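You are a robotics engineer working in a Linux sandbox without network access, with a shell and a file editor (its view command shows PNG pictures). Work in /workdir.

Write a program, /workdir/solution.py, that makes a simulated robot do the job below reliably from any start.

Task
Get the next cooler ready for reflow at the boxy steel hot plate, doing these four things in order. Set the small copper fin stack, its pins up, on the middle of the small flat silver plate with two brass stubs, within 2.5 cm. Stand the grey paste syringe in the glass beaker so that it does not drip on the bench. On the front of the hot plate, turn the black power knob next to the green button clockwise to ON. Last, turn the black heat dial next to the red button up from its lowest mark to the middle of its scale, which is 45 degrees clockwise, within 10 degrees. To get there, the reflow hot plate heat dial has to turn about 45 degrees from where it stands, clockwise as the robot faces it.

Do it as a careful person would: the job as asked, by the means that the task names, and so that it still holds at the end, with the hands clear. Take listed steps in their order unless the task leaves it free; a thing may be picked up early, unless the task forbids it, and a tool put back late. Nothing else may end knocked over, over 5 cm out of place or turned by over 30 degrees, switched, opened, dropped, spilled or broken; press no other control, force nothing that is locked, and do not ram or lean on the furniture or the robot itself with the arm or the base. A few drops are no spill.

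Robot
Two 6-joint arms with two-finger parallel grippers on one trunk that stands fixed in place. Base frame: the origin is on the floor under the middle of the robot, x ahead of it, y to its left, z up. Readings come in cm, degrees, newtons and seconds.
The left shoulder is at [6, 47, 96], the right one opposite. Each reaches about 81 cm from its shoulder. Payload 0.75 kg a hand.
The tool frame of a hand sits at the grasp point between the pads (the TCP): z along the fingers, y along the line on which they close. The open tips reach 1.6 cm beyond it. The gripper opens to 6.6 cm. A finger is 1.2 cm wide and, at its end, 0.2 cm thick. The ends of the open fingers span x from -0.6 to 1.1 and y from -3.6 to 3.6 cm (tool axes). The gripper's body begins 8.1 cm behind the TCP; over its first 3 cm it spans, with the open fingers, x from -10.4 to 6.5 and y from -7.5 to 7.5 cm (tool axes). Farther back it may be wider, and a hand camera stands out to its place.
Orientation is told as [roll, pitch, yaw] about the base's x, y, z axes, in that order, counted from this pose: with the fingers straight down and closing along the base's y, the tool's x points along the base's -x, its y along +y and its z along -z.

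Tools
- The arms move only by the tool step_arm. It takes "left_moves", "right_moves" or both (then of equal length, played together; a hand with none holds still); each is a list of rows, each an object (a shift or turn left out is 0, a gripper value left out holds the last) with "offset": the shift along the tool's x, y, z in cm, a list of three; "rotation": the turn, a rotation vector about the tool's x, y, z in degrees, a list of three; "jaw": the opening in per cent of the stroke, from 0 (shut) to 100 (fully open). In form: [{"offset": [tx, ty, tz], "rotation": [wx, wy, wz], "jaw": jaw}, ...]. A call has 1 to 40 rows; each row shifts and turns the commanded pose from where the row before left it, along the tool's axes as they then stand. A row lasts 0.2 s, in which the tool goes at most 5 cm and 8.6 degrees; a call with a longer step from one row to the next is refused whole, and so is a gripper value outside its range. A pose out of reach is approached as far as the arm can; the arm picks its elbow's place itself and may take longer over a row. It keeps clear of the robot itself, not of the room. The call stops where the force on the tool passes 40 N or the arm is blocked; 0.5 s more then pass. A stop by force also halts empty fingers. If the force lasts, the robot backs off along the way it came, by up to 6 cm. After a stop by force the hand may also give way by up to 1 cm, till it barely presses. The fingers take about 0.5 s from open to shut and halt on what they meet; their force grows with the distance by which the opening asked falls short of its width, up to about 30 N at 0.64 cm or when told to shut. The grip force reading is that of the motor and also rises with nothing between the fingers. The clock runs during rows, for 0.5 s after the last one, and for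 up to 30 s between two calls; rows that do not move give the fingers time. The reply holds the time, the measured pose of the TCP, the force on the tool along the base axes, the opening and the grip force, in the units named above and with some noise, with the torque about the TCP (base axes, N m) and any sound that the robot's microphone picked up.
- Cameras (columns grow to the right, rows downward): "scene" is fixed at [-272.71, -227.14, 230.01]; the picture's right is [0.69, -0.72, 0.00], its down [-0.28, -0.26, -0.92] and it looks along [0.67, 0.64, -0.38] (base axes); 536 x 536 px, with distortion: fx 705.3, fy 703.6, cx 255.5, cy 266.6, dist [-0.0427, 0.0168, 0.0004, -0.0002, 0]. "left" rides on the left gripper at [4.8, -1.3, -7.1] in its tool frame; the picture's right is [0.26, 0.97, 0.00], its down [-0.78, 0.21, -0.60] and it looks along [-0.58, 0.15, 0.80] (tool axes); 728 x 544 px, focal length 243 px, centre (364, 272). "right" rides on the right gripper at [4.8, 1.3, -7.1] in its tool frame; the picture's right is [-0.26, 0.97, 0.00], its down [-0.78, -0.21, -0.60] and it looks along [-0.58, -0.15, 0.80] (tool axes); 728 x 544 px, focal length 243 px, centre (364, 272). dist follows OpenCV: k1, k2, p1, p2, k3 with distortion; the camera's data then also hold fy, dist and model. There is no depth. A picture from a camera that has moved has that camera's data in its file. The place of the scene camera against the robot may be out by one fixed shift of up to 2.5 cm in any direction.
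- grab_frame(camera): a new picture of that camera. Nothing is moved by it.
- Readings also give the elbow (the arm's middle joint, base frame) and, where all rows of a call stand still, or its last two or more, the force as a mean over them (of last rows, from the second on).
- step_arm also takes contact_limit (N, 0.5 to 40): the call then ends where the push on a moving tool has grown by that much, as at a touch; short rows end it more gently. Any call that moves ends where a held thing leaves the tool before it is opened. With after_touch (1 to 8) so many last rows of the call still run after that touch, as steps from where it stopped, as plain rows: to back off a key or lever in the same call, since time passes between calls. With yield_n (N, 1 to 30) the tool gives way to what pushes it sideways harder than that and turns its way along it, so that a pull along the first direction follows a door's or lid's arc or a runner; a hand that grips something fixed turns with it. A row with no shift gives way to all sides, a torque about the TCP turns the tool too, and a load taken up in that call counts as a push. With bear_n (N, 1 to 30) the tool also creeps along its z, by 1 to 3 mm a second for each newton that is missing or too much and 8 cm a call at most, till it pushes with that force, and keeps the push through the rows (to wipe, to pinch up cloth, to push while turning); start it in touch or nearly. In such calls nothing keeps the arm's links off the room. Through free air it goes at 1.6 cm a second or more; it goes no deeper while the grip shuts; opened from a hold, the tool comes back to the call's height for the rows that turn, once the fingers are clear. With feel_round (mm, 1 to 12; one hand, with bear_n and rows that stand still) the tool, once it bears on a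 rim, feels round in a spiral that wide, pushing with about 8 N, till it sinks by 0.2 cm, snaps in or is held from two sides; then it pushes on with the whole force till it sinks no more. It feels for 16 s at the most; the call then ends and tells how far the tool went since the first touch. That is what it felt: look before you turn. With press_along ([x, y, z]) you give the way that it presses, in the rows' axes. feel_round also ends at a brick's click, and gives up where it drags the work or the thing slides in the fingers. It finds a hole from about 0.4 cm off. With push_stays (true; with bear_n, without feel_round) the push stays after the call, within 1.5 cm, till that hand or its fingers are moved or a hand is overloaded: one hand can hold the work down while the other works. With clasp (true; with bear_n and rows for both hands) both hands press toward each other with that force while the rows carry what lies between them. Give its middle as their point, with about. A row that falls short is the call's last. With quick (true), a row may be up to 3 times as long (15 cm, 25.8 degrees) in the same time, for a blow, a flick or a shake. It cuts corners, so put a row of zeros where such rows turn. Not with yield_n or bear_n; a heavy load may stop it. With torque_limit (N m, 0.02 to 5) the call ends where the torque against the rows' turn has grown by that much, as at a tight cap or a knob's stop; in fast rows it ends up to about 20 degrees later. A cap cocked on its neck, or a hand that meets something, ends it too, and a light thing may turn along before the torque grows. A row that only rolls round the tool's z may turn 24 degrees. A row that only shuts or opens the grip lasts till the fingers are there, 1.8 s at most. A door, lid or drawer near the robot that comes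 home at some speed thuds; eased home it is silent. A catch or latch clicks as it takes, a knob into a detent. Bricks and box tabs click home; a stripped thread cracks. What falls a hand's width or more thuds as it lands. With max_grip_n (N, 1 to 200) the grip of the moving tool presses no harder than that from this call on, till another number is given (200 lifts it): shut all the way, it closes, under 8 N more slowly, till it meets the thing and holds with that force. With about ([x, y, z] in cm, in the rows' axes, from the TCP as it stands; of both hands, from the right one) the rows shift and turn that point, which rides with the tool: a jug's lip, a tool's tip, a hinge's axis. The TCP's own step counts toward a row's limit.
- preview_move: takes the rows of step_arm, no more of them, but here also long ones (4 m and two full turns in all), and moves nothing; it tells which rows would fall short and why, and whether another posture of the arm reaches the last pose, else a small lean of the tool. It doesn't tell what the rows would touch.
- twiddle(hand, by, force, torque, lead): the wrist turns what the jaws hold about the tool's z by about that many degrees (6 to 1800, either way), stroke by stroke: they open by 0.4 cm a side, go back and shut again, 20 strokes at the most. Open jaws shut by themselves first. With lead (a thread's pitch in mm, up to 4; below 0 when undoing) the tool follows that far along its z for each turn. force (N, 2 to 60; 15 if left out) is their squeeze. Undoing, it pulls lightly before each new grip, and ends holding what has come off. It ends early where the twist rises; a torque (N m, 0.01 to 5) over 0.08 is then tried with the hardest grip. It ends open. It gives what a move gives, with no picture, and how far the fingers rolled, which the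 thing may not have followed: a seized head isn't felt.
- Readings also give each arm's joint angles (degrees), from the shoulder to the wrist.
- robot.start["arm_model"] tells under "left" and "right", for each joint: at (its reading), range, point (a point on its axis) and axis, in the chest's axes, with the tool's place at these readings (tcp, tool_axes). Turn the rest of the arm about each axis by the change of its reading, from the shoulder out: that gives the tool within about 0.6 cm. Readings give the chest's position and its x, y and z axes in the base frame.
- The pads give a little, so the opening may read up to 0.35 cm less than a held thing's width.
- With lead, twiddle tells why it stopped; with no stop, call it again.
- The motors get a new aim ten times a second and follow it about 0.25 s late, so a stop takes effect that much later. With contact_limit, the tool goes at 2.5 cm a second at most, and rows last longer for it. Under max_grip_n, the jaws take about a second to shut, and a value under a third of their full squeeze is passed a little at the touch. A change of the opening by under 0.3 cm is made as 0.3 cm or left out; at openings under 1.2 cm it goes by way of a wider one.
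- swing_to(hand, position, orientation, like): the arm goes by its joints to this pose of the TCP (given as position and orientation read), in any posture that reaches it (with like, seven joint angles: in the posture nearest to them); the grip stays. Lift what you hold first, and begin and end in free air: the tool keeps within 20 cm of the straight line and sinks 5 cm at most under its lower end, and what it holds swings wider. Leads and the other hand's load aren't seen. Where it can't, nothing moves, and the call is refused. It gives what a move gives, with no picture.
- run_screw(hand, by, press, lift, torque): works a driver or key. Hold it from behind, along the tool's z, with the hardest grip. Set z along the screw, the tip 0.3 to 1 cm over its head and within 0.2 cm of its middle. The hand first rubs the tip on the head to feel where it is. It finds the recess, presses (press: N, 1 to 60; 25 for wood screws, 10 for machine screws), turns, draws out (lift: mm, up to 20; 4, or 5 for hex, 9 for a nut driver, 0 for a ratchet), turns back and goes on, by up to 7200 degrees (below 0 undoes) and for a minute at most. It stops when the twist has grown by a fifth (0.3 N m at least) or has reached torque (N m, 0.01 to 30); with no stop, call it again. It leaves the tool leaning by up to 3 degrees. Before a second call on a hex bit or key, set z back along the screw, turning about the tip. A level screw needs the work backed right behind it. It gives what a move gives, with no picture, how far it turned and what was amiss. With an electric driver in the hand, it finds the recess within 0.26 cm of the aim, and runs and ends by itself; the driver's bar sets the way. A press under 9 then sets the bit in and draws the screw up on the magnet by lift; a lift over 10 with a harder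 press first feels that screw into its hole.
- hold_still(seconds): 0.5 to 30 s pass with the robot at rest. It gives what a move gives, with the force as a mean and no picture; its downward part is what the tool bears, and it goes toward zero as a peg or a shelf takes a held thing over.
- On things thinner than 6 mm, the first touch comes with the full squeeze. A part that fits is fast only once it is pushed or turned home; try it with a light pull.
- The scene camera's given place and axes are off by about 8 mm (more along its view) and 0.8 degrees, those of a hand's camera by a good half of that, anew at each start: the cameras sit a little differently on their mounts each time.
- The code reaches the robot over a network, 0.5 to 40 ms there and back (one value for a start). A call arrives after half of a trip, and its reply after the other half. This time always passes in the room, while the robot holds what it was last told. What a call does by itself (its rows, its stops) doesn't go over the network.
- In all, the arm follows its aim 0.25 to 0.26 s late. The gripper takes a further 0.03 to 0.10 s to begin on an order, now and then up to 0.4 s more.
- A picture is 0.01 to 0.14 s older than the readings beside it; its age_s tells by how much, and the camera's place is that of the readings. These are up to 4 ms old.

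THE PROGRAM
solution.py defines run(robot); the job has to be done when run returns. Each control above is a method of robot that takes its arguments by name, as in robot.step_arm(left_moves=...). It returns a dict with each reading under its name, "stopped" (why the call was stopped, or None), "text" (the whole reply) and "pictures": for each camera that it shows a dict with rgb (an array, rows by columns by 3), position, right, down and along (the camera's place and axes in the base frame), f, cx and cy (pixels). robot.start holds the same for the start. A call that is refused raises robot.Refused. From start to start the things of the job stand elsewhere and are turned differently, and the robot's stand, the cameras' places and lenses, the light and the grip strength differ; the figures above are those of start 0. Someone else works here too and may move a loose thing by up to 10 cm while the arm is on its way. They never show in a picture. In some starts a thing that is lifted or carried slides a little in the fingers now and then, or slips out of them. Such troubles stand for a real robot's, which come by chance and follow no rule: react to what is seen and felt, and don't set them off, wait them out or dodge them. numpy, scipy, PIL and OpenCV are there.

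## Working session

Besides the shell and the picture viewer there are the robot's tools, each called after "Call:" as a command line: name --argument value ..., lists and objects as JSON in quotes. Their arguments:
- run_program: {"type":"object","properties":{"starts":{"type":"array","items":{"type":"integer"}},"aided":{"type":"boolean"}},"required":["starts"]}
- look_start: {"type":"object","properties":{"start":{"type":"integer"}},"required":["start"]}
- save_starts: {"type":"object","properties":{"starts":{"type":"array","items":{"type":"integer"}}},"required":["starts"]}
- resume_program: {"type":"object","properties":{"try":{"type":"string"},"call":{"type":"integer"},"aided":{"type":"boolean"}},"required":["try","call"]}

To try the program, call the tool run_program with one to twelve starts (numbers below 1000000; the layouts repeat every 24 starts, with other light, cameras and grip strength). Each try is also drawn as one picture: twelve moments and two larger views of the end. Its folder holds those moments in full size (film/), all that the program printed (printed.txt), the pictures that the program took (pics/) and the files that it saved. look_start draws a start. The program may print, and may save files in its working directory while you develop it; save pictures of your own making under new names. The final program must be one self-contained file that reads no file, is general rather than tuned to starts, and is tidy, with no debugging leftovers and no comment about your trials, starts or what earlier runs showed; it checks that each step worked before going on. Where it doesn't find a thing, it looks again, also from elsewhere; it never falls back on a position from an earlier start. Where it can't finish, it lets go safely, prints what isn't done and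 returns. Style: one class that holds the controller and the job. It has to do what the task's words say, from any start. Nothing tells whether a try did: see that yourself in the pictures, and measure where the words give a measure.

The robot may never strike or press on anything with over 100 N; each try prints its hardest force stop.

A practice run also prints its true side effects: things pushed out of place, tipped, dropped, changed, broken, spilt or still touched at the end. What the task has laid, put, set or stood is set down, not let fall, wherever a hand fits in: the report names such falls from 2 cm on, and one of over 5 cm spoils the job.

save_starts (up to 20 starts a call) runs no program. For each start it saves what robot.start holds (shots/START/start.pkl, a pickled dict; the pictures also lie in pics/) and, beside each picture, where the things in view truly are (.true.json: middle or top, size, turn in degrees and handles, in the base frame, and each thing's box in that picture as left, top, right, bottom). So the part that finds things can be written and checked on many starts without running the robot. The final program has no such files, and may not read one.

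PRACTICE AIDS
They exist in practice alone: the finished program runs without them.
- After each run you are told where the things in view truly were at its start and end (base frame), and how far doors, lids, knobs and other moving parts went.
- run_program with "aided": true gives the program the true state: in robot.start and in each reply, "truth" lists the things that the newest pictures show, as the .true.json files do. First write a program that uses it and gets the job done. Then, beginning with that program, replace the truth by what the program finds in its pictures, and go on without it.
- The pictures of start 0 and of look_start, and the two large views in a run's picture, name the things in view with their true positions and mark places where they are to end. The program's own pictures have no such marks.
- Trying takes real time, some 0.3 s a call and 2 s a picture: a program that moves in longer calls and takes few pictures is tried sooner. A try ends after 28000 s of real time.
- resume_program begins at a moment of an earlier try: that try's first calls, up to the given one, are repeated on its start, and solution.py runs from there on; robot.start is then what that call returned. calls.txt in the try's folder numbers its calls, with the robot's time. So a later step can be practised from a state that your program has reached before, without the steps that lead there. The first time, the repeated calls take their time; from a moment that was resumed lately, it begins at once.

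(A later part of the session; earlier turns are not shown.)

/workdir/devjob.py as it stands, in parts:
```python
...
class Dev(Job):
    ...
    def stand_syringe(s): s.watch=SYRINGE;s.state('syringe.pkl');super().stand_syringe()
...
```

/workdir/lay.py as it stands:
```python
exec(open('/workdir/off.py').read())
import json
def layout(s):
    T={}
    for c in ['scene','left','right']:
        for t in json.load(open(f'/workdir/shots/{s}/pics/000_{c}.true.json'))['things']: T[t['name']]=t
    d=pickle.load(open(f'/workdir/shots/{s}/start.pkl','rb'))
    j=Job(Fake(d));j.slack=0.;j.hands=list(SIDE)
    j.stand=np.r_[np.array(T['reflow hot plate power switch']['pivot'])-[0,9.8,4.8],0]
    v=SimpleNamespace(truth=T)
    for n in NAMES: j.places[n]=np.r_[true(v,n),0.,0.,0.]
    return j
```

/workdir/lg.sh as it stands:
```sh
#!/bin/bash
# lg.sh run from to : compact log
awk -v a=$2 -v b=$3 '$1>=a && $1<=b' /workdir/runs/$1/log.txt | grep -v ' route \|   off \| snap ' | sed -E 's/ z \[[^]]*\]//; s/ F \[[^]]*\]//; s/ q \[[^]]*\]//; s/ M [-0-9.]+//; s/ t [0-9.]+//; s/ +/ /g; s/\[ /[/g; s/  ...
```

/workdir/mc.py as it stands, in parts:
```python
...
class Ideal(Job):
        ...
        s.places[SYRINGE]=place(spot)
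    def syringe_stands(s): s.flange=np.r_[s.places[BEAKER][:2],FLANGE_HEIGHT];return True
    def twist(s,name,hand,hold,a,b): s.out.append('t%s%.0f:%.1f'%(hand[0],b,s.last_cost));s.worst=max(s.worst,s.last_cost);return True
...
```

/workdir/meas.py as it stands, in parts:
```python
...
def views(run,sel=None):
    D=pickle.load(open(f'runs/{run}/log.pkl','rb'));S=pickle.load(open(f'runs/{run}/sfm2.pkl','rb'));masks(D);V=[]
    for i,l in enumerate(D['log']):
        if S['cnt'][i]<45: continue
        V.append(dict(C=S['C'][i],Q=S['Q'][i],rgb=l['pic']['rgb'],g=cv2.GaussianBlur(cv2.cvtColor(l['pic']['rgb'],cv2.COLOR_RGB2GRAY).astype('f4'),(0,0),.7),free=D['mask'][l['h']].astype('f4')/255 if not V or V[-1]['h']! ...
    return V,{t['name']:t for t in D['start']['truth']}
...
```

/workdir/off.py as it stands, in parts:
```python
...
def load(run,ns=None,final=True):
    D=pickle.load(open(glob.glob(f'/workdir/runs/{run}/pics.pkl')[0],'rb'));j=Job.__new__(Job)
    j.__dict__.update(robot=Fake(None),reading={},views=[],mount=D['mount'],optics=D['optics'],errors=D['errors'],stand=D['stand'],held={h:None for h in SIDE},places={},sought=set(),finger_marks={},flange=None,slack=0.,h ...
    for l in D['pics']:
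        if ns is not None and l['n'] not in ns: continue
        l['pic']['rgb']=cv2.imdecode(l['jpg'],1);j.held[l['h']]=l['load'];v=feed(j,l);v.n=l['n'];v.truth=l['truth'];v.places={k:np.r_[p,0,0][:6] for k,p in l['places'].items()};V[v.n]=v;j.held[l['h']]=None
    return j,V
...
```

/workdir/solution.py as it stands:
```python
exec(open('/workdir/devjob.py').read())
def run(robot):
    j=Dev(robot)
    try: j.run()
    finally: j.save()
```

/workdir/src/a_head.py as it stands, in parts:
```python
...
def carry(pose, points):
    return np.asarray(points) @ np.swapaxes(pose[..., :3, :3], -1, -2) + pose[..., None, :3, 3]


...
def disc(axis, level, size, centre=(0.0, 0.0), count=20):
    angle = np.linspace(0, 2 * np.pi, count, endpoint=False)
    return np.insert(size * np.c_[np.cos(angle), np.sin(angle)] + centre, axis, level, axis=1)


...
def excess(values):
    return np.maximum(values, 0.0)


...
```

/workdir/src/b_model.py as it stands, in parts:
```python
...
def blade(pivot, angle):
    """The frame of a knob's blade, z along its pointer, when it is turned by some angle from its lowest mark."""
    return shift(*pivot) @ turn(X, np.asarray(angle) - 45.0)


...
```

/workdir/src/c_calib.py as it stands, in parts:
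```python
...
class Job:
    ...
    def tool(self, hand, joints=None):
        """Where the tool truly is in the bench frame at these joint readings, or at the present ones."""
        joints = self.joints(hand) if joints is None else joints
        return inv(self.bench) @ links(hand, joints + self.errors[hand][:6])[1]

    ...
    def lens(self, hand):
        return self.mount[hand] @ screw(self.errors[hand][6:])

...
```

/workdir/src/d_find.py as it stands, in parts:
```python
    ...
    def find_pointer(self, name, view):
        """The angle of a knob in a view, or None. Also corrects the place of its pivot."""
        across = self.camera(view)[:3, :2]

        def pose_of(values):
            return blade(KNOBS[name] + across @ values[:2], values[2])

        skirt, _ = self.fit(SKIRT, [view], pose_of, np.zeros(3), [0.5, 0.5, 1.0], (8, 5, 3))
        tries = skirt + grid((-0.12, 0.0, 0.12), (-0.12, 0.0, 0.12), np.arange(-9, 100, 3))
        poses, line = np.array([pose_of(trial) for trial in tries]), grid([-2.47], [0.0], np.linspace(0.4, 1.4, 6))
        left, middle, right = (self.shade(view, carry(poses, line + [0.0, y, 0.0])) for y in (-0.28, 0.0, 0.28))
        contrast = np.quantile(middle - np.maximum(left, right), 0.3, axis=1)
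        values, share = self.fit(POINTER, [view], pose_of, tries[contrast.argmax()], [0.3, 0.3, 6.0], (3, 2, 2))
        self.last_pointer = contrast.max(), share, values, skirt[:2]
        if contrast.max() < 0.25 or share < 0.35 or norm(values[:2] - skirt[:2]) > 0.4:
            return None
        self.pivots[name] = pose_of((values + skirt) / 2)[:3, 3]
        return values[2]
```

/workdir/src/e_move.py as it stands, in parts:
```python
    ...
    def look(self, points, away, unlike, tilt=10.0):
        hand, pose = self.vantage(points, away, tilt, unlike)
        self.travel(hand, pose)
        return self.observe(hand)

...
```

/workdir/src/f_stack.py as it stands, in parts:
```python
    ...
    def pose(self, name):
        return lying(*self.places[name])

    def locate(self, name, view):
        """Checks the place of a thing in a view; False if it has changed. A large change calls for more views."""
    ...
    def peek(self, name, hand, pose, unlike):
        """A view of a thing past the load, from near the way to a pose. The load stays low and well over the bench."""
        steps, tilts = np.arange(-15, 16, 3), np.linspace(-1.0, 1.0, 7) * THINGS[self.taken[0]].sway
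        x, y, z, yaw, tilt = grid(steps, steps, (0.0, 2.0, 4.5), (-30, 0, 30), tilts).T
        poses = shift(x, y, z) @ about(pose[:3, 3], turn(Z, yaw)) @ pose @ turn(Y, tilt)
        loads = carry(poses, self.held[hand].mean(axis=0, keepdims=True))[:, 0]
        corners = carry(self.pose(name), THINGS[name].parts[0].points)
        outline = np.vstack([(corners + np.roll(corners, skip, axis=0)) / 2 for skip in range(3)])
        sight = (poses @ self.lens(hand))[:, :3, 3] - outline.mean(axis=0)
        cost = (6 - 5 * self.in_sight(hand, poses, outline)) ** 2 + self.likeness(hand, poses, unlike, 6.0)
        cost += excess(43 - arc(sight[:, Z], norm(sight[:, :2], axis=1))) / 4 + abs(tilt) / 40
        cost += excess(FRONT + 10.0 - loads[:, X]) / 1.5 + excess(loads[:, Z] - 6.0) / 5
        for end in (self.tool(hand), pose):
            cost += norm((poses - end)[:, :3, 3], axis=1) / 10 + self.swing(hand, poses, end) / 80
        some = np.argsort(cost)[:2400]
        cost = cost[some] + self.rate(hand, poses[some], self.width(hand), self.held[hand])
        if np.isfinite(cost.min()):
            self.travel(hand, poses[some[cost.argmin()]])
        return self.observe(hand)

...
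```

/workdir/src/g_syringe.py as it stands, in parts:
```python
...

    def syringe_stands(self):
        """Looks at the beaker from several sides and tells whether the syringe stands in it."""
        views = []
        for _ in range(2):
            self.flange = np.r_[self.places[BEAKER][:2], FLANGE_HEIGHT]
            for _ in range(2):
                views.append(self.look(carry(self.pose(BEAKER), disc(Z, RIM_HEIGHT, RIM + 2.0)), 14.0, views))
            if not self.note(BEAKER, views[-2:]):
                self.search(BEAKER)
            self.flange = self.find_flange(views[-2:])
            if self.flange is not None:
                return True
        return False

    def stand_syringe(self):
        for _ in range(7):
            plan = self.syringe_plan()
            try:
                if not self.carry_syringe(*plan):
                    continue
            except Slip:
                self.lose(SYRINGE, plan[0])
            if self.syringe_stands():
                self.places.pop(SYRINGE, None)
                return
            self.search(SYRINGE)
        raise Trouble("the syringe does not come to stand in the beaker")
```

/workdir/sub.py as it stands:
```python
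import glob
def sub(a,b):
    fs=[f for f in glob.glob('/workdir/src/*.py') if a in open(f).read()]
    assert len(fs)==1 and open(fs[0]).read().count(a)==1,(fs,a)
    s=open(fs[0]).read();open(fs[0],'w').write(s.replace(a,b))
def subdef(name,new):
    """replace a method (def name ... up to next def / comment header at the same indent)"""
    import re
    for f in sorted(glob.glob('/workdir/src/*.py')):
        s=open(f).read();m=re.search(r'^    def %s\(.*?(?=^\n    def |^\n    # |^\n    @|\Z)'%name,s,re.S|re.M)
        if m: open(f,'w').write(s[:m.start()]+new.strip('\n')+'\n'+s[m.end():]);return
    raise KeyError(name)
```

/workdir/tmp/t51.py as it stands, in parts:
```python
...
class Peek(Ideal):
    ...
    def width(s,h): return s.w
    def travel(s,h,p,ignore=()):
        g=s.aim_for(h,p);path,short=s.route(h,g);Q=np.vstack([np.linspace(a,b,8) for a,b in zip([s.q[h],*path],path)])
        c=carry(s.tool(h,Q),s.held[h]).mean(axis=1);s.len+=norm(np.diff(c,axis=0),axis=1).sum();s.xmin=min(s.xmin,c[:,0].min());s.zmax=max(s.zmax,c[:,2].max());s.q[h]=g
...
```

View /workdir/tmp/a.png

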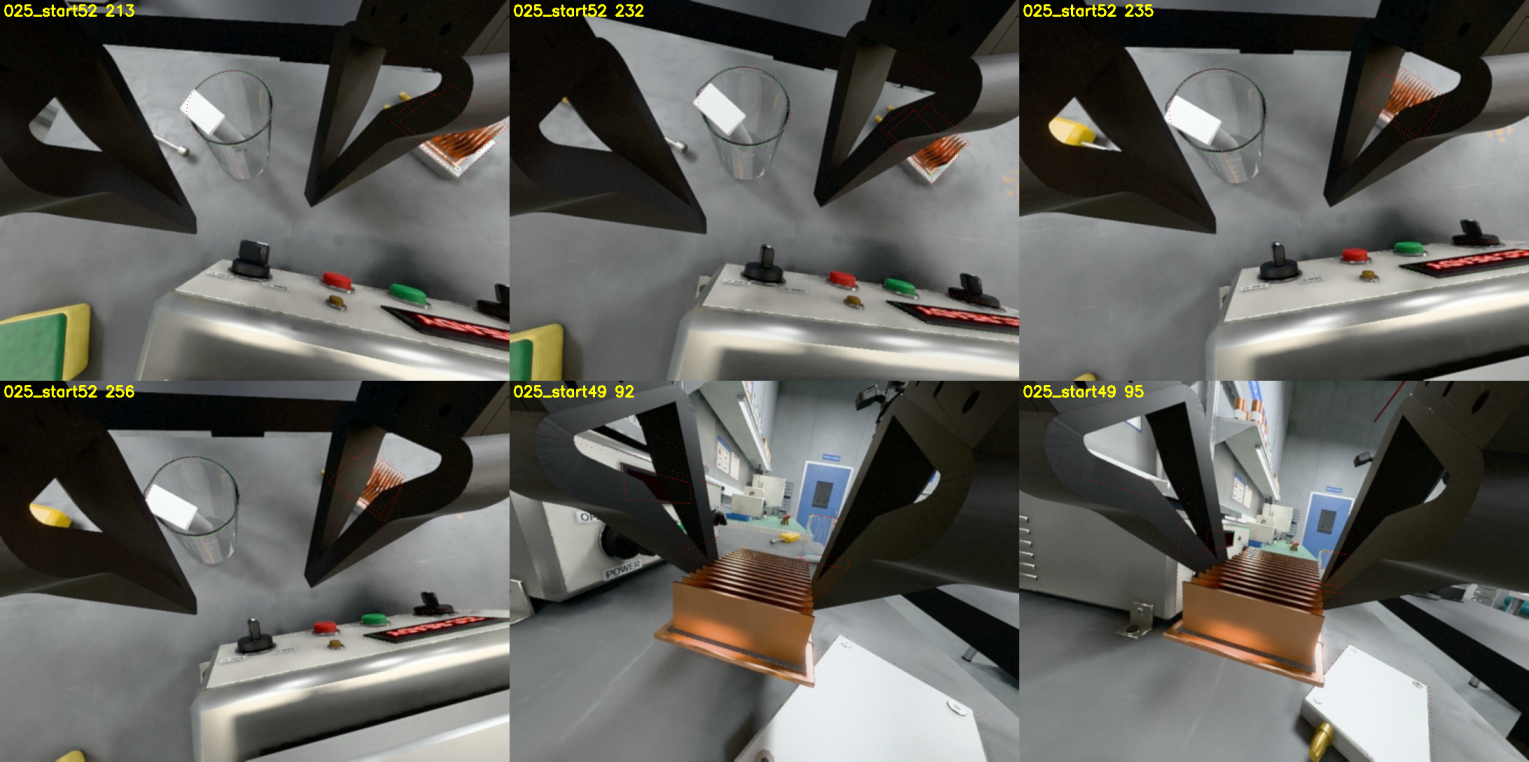

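```bash
cd /workdir; awk '$1>=211 && $1<=224' runs/025_start52/log.txt | cut -c1-200; awk '$1>=245 && $1<=254' runs/025_start52/log.txt | cut -c1-200
```

```text
211 right 32 p [ -5.51 -11.06  12.55] z [ 0.38  0.01 -0.92] q [  46.    48.4   32.4  -14.6   82.4 -157.4] F [-19.0, -20.2, -6.2] M 0.07 w 6.6 0.0 t 404.6  S 0.0
211    off [ 0.01 -0.13 -0.08] dq [-0.2  0.4 -0.8  0.4  0.9 -0.4]
212 right 1 p [ -5.51 -11.06  12.55] z [ 0.38  0.01 -0.92] q [  46.    48.4   32.4  -14.6   82.4 -157.4] F [-13.9, -14.3, -2.8] M -0.02 w 6.6 0.0 t 405.3  S 0.0
213 snap right
213 ## pointer None true 0.0 0.05283737 0.3 [-0.3  0.1 23. ] [0.  0.2]
214 right 2 p [ -5.42 -10.99  12.51] z [ 0.38  0.01 -0.92] q [  46.1   48.6   32.2  -14.6   82.4 -157.4] F [-4.9, -6.4, -0.1] M -0.09 w 4.0 0.1 t 411.4  S 0.0
215 right 2 p [ -5.17 -10.82  11.53] z [ 0.38  0.02 -0.92] q [  46.    48.6   34.1  -14.6   80.1 -157. ] F [5.5, 5.4, 6.9] M -0.18 w 4.0 0.0 t 412.3  S 0.0
215    off [-0.12  0.14 -0.09] dq [ 0.1 -0.6  1.3  0.1 -1.   0.2]
216 right 1 p [ -4.79 -11.18  10.43] z [ 0.38  0.01 -0.93] q [  45.5   49.5   34.4  -14.7   79.6 -157. ] F [-13.3, -12.1, -0.9] M -0.14 w 4.0 0.0 t 413.1  S 0.0
216    off [-0.11 -0.24 -0.29] dq [-0.1 -0.4  1.1  0.  -0.2  0. ]
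217 right 1 p [ -4.34 -10.95   9.69] z [ 0.38  0.01 -0.92] q [  45.4   50.7   33.7  -14.9   78.7 -157. ] F [-18.0, -18.9, -3.1] M -0.13 w 4.0 0.1 t 413.8  S 0.0
217    off [-0.04 -0.05 -0.13] dq [ 0.   0.1  0.1 -0.2  0.1 -0. ]
218 right 1 p [ -3.83 -10.68   9.43] z [ 0.4   0.03 -0.92] q [  45.3   51.2   33.4  -15.1   77.2 -157. ] F [1.7, 1.9, 6.0] M -0.28 w 4.0 0.0 t 414.5  S 0.0
218    off [0.11 0.19 0.5 ] dq [ 0.1 -0.2 -0.3 -0.2 -0.3 -0.1]
219 right 2 p [ -3.56 -10.92   8.02] z [ 0.39  0.01 -0.92] q [  44.9   52.3   33.8  -15.    76.5 -156.7] F [-7.1, -6.1, 2.0] M -0.33 w 4.0 0.1 t 415.5  S 0.0
219    off [ 0.   -0.08 -0.02] dq [-0.  -0.   0.1 -0.1  0.1  0. ]
220 right 1 p [ -3.34 -10.96   6.74] z [ 0.38  0.01 -0.92] q [  44.7   53.6   33.8  -15.    75.8 -156.7] F [-20.7, -19.9, -2.7] M -0.31 w 4.0 0.1 t 416.2  S 0.0
220    off [-0.17 -0.14 -0.38] dq [ 0.1 -0.   0.6 -0.1  0.1  0.2]
221 right 1 p [ -3.22 -10.87   6.72] z [ 0.38  0.02 -0.92] q [  44.6   53.9   33.1  -14.5   75.9 -156.6] F [6.7, 7.6, 2.7] M 0.12 w 4.02 0.4 t 417.4 stopped in row 1 (right hand): the force on the too
221 ## STOP stopped in row 1 (right hand): the force on the to P[ -3.2 -10.9   6.7]
221    off [-0.05 -0.05 -0.39] dq [-0.1  0.4 -0.1  0.3  0.2  0.2]
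222 right 2 p [ -3.17 -11.12   6.73] z [ 0.38  0.01 -0.93] q [  44.4   54.    33.   -14.6   76.4 -156.4] F [3.5, 3.5, 3.5] M -0.08 w 1.2 33.0 t 418.5  S 36.8
223 right 5 p [ -3.18 -11.3    6.65] z [ 0.38  0.16 -0.91] q [  42.1   45.9   48.9   -8.2   62.1 -155.4] F [24.1, 22.1, -0.1] M -0.33 w 1.18 32.8 t 420.0  S 45.6
223    off [-0.01 -0.05 -0.02] dq [-0.  -0.1  0.1 -0.1 -0.   0.3]
224 right 1 p [ -3.19 -11.31   6.65] z [ 0.38  0.16 -0.91] q [  42.1   45.8   49.2   -7.9   61.8 -155.5] F [13.8, 11.9, -6.2] M 0.11 w 1.18 32.9 t 420.8  S 45.8
245 right 2 p [ -2.81 -10.97   7.19] z [ 0.42  0.05 -0.9 ] q [  44.3   50.    40.4  -15.2   69.1 -137. ] F [-7.5, -8.0, -2.7] M 0.3 w 3.98 0.1 t 448.1  S 46.1
246 right 3 p [ -3.27 -11.04   7.63] z [ 0.42  0.06 -0.91] q [  44.5   48.6   42.3  -15.    68.8 -138.4] F [25.7, 24.4, 0.6] M 0.01 w 3.98 0.0 t 449.4  S 46.1
246    off [ 0.18  0.   -0.91] dq [-0.2  0.5  0.7  0.2 -1.2 -1.6]
247 right 1 p [ -3.58 -11.21   7.92] z [ 0.41  0.05 -0.91] q [  44.5   48.2   42.3  -14.8   69.9 -137.6] F [0.4, -0.8, -10.2] M 0.15 w 3.98 0.1 t 450.1  S 46.1
247    off [-0.13 -0.16 -0.62] dq [-0.2  0.1  0.7  0.4 -0.1 -0.8]
248 right 1 p [ -3.53 -11.     8.6 ] z [ 0.42  0.05 -0.9 ] q [  44.7   47.9   41.8  -15.2   70.  -136.5] F [1.3, 0.6, -7.5] M 0.11 w 3.98 0.1 t 450.8  S 46.1
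248    off [-0.08  0.05  0.06] dq [ 0.1 -0.3  0.5 -0.  -0.3  0.4]
249 right 2 p [ -4.02 -10.99   9.87] z [ 0.42  0.05 -0.9 ] q [  45.2   47.    41.1  -15.5   71.8 -136.3] F [-0.6, -1.6, -8.6] M 0.3 w 3.98 0.0 t 451.8  S 46.1
249    off [ 0.06  0.14 -0.03] dq [ 0.1  0.7 -1.3 -0.2  0.8  0.4]
250 right 2 p [ -4.55 -11.07  11.84] z [ 0.44  0.06 -0.9 ] q [  45.5   44.3   42.6  -15.5   72.  -136.6] F [25.2, 24.8, 3.2] M 0.19 w 3.98 0.1 t 452.7  S 46.1
250    off [0.17 0.13 0.58] dq [ 0.  -0.3 -0.4 -0.2 -0.3  0.1]
251 right 1 p [ -4.81 -11.23  11.32] z [ 0.42  0.06 -0.9 ] q [  45.5   44.    43.9  -15.3   71.7 -137. ] F [21.1, 22.4, 2.1] M -0.02 w 3.98 0.0 t 453.4  S 46.1
251    off [-0.09 -0.02  0.06] dq [ 0.  -0.2  0.3  0.1 -0.1 -0.4]
252 right 2 p [ -5.31 -11.57  12.14] z [ 0.42  0.05 -0.91] q [  45.7   43.    43.9  -15.3   73.5 -136.7] F [3.0, 2.8, -7.4] M 0.14 w 3.98 0.1 t 454.3  S 46.1
252    off [ 0.04 -0.28 -0.47] dq [-0.2  0.1  0.6  0.  -0.1 -0.1]
253 right 1 p [ -5.56 -11.3   12.49] z [ 0.42  0.05 -0.91] q [  46.    42.9   43.5  -15.3   73.9 -136.4] F [5.9, 3.9, -6.3] M -0.12 w 3.98 0.0 t 455.1  S 46.1
253    off [-0.21 -0.01 -0.12] dq [ 0.1 -0.1  0.4  0.   0.2  0.2]
254 right 2 p [ -5.47 -11.25  13.31] z [ 0.42  0.05 -0.9 ] q [  46.    42.9   42.1  -15.3   74.9 -136.4] F [-4.5, -6.3, -9.2] M 0.25 w 6.58 0.1 t 456.2  S 46.1
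254 ## twist heat dial right 45-45 cost 7.4 -> 46.1 True
```

```bash
cd /workdir; cat > tmp/t53.py <<'EOF'
exec(open('/workdir/off.py').read())
import re,os
R=[]
for d in sorted(glob.glob('/workdir/runs/02[0-25]_*')):
    if not os.path.exists(d+'/pics.pkl'): continue
    D=pickle.load(open(d+'/pics.pkl','rb'));P={p['n']:p for p in D['pics']};name='power knob'
    j,_=load(os.path.basename(d),[])
    for l in open(d+'/log.txt'):
        if 'state heat' in l: name='heat dial'
        m=re.match(r'(\d+) (?:## )?pointer (\S+) true (\S+) (\S+) (\S+)',l)
        if m and m[3]!='None':
            p=P[int(m[1])];j.reading.update(p['read']);c=(j.tool(p['h'])@j.lens(p['h']))[:3,3]-KNOBS[name]-[-2.47,0,0]
            R.append((np.degrees(np.arcsin(-c[0]/norm(c))),norm(c),np.nan if m[2]=='None' else float(m[2])-float(m[3]),float(m[4]),float(m[5]),float(m[3])))
R=np.array(R);R=R[R[:,0].argsort()]
for lo,hi in ((-90,10),(10,20),(20,30),(30,40),(40,50),(50,90)):
    r=R[(R[:,0]>lo)&(R[:,0]<=hi)]
    if len(r): print(lo,hi,len(r),'none',np.isnan(r[:,2]).sum(),'rms %.1f max %.1f'%(np.sqrt(np.nanmean(r[:,2]**2)),np.nanmax(abs(r[:,2]))))
print(R[:22].round(1))
EOF
python3 tmp/t53.py
```

```text
-90 10 4 none 1 rms 4.8 max 5.7
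30 40 1 none 0 rms 0.7 max 0.7
40 50 8 none 0 rms 0.8 max 1.2
50 90 107 none 0 rms 0.8 max 2.3
[[ 3.5 15.3  nan  0.1  0.3  0. ]
 [ 4.  15.2  5.7  0.6  0.4 45.8]
 [ 4.7 16.2 -1.9  0.7  0.4 46.1]
 [ 5.7 15.2  5.7  0.7  0.4 45.8]
 [36.  15.4 -0.7  0.3  0.6 33.7]
 [40.2 15.3 -0.6  1.6  0.5 44.8]
 [42.  15.1  0.   1.6  0.5 44.9]
 [42.1 15.  -0.7  1.3  0.5  0. ]
 [42.1 15.2 -1.2  1.1  0.5  0. ]
 [42.7 15.3 -0.6  0.3  0.6  0. ]
 [42.7 14.8 -0.7  1.   0.6  0. ]
 [42.8 15.4 -1.2  0.3  0.5  0. ]
 [43.6 13.7  0.6  1.5  0.6 44.8]
 [50.3 15.3  0.5  1.5  0.6 55.5]
 [50.7 15.3 -0.9  1.1  0.6 90. ]
 [52.9 13.6  0.5  0.7  0.7 90. ]
 [53.6 15.5  0.4  1.3  0.6 45. ]
 [55.  14.9  1.1  1.1  0.7 51.5]
 [55.5 13.8  0.4  0.8  0.7  0. ]
 [55.5 15.3 -0.9  0.7  0.6  0. ]
 [56.1 14.1 -0.4  1.4  0.7  0. ]
 [56.1 13.8  0.6  1.   0.7 90. ]]
```

```bash
cd /workdir; cat > tmp/e10.py <<'EOF'
from sub import *
sub('''        across = self.camera(view)[:3, :2]

        def pose_of(values):
            return blade(KNOBS[name] + across @ values[:2], values[2])

''','''        def pose_of(values):
            return blade(KNOBS[name] + camera[:3, :2] @ values[:2], values[2])

        camera = self.camera(view)
        sight = KNOBS[name] - camera[:3, 3]
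        self.last_pointer = ()
        if sight[X] < 0.5 * norm(sight):
            return None
''')
sub('"""The angle of a knob in a view, or None. Also corrects the place of its pivot."""','"""The angle of a knob in a view from the front, or None. Also corrects the place of its pivot."""')
sub('''        cost += excess(43 - arc(sight[:, Z], norm(sight[:, :2], axis=1))) / 4 + abs(tilt) / 40
        cost += excess(FRONT + 10.0 - loads[:, X]) / 1.5 + excess(loads[:, Z] - 6.0) / 5
''','''        cost += excess(43 - arc(sight[:, Z], norm(sight[:, :2], axis=1))) / 4 + excess(16.0 - norm(sight, axis=1)) / 2
        cost += excess(FRONT + 10.0 - loads[:, X]) / 1.5 + excess(loads[:, Z] - 6.0) / 5 + abs(tilt) / 40
''')
sub('''                views.append(self.look(carry(self.pose(BEAKER), disc(Z, RIM_HEIGHT, RIM + 2.0)), 14.0, views))
''','''                views.append(self.look_at_beaker(14.0, views))
''')
sub('''    def syringe_stands(self):''','''    def look_at_beaker(self, away, unlike=()):
        return self.look(carry(self.pose(BEAKER), disc(Z, RIM_HEIGHT, RIM + 2.0)), away, unlike)

    def syringe_stands(self):''')
sub('''    def stand_syringe(self):
''','''    def stand_syringe(self):
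        self.locate(BEAKER, self.look_at_beaker(18.0))
''')
EOF
PYTHONPATH=. python3 tmp/e10.py; sed -i 's/    def syringe_stands(s): s.flange/    def look_at_beaker(s,*a): pass\n    def locate(s,*a): pass\n    def syringe_stands(s): s.flange/' mc.py; sed -i 's/def travel(s,h,p,ignore=())/def travel(s,h,p)/; s/path,short=s.route/path=s.route/' tmp/t51.py; python3 tmp/t51.py s | cut -c1-120; ./lg.sh 025_start49 121 130 200; grep -n "route" runs/025_start49/log.txt | sed -n 1,60p | awk '$NF>0.5'
```

```text
 0 fin sta  l from x -23 to -7 | vis 0.89 load [-19.  20.   9.] tilt 14 el 44 dist 21 | way 22 xmin -23 zmax 9
 1 fin sta  l from x -17 to -19 | vis 0.84 load [-10.  21.  10.] tilt 7 el 38 dist 19 | way 31 xmin -19 zmax 10
 2 fin sta  r from x -9 to -15 | vis 0.80 load [-9. 18.  7.] tilt 0 el 45 dist 14 | way 41 xmin -15 zmax 9
 3 fin sta  l from x -6 to -15 | vis 1.00 load [-18.   0.   9.] tilt 21 el 41 dist 23 | way 32 xmin -18 zmax 9
 4 fin sta  l from x -11 to -19 | vis 0.88 load [-13.   4.   7.] tilt 7 el 59 dist 17 | way 12 xmin -19 zmax 7
 5 fin sta  l from x -10 to -8 | vis 0.80 load [-15.  12.   7.] tilt 21 el 38 dist 19 | way 27 xmin -15 zmax 7
 6 fin sta  l from x -27 to -8 | vis 0.80 load [-8.  8. 10.] tilt 7 el 44 dist 19 | way 38 xmin -27 zmax 10
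 7 fin sta  r from x -13 to -11 | vis 0.99 load [-20.  10.   9.] tilt 7 el 40 dist 19 | way 28 xmin -20 zmax 9
 8 fin sta  l from x -8 to -7 | vis 1.00 load [-16.   5.  10.] tilt 7 el 43 dist 22 | way 23 xmin -16 zmax 10
 9 fin sta  l from x -4 to -17 | vis 0.84 load [-17.   3.   9.] tilt 14 el 44 dist 21 | way 28 xmin -17 zmax 9
10 fin sta  l from x -11 to -6 | vis 0.84 load [-15.  17.   5.] tilt 21 el 43 dist 16 | way 22 xmin -15 zmax 7
11 fin sta  r from x -8 to -19 | vis 1.00 load [-18.   1.   9.] tilt 7 el 36 dist 23 | way 29 xmin -19 zmax 9
12 fin sta  r from x -8 to -7 | vis 0.84 load [-8. 10. 10.] tilt 0 el 50 dist 15 | way 52 xmin -13 zmax 11
13 fin sta  l from x -8 to -17 | vis 0.75 load [-11.  17.   7.] tilt 0 el 43 dist 17 | way 26 xmin -17 zmax 7
14 fin sta  l from x -11 to -17 | vis 0.84 load [-8. 20.  9.] tilt 21 el 48 dist 19 | way 40 xmin -17 zmax 9
15 fin sta  l from x -19 to -16 | vis 0.80 load [-19.  11.   7.] tilt 7 el 33 dist 18 | way 14 xmin -19 zmax 7
16 fin sta  l from x -9 to -14 | vis 0.80 load [-14.   8.   7.] tilt 0 el 41 dist 17 | way 17 xmin -14 zmax 7
17 fin sta  r from x -8 to -15 | vis 0.89 load [-18.   6.   9.] tilt 14 el 38 dist 21 | way 31 xmin -18 zmax 9
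18 fin sta  l from x -11 to -20 | vis 0.84 load [-20.   4.   7.] tilt 7 el 47 dist 17 | way 20 xmin -20 zmax 7
19 fin sta  l from x -23 to -17 | vis 1.00 load [-20.  29.   5.] tilt 21 el 38 dist 20 | way 43 xmin -23 zmax 8
20 fin sta  l from x -7 to -9 | vis 1.00 load [-15.   8.  10.] tilt 0 el 41 dist 17 | way 23 xmin -15 zmax 10
21 fin sta  r from x -14 to -16 | vis 0.80 load [-19.  23.  10.] tilt 7 el 43 dist 15 | way 32 xmin -19 zmax 10
22 fin sta  l from x -7 to -16 | vis 0.84 load [-7. 21. 10.] tilt 7 el 53 dist 19 | way 34 xmin -16 zmax 10
23 fin sta  l from x -16 to -9 | vis 0.80 load [-9. 15. 10.] tilt 0 el 45 dist 16 | way 38 xmin -17 zmax 11
[  1.66   0.87 -14.34   9.04  29.4  -17.93   8.75] [  0.93   0.75 -20.02   0.    12.47 -26.6    6.55] [  2.52   1.    -6
121 right 2 p [-26.68 -11.73 2.35] w 2.02 21.9 S [-22.6 -11.7 0.9 10. 2.]
122 right 3 p [-26.83 -12.01 2.87] w 1.8 21.8 S [-22.7 -12.1 1.2 11. 13.] inhand [0.15 0.09 0.4]
123 right 1 p [-26.74 -11.95 3.37] w 1.8 21.9 S [-22.6 -12. 1.7 10. 13.] inhand [0.17 0.03 0.38]
124 right 2 p [-26.61 -11.67 4.67] w 1.8 22.3 S [-22.5 -11.8 3.1 10. 12.] inhand [0.11 0.12 0.34]
125 right 1 p [-26.75 -11.68 5.7] w 1.8 21.5 S [-22.6 -11.8 4.1 10. 12.] inhand [0.16 0.13 0.36]
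126 ## in-hand jump syringe [0.2 0.1 0.4] [0.3 -0.3 0.3] z 23.3
126 right 40 p [-17.57 -23.84 23.25] w 1.79 21.9 S [-17.1 -25.9 19.2 -86. 42.] inhand [0.34 -0.33 0.3]
127 right 3 p [-16.97 -24.26 21.3] w 1.79 21.3 S [-16.7 -26.2 17.2 -89. 44.] inhand [0.32 -0.24 0.29]
128 right 1 p [-16.97 -24.26 21.29] w 1.79 22.9 S [-16.7 -26.2 17.2 -89. 44.] inhand [0.32 -0.24 0.28]
129 find beaker [129] [-23.05 -18.46 -0.63 0. 0. 0.] true [-22.9 -18.9 90.] [0.9, 0.13, 0.13, 0.2, 0.12, 1.05]
130 right 16 p [-23.11 -18.28 21.11] w 1.79 22.2 S [-23.4 -17.7 16.8 -57. 79.] inhand [0.25 -0.04 0.05]
213:109 route 2 short 1.06
243:125 ## route 3 short 1.53
424:222 route 2 short 0.84
```

```bash
cd /workdir && ls && cat build.sh && wc -l src/*.py && ls runs 2>/dev/null | tail
```

```text
__pycache__
ana.py
build.sh
dev.py
devjob.py
fing.py
fit1.py
fit2.py
kin.py
lay.py
lg.sh
mc.py
meas.py
mont.py
off.py
pics
runs
sfm.py
sheet.py
shots
solution.py
src
start0
sub.py
summ.py
tmp
#!/bin/bash
# builds the self-contained solution.py from src/
cat /workdir/src/*.py | grep -v 'self\.last_' > /workdir/solution.py
python3 -m py_compile /workdir/solution.py && wc /workdir/solution.py
  143 src/a_head.py
  207 src/b_model.py
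  246 src/c_calib.py
  142 src/d_find.py
  289 src/e_move.py
  265 src/f_stack.py
  107 src/g_syringe.py
  143 src/h_knob.py
 1542 total
024_start45
024_start51
025_start24
025_start47
025_start48
025_start49
025_start50
025_start52
025_start53
025_start54
```

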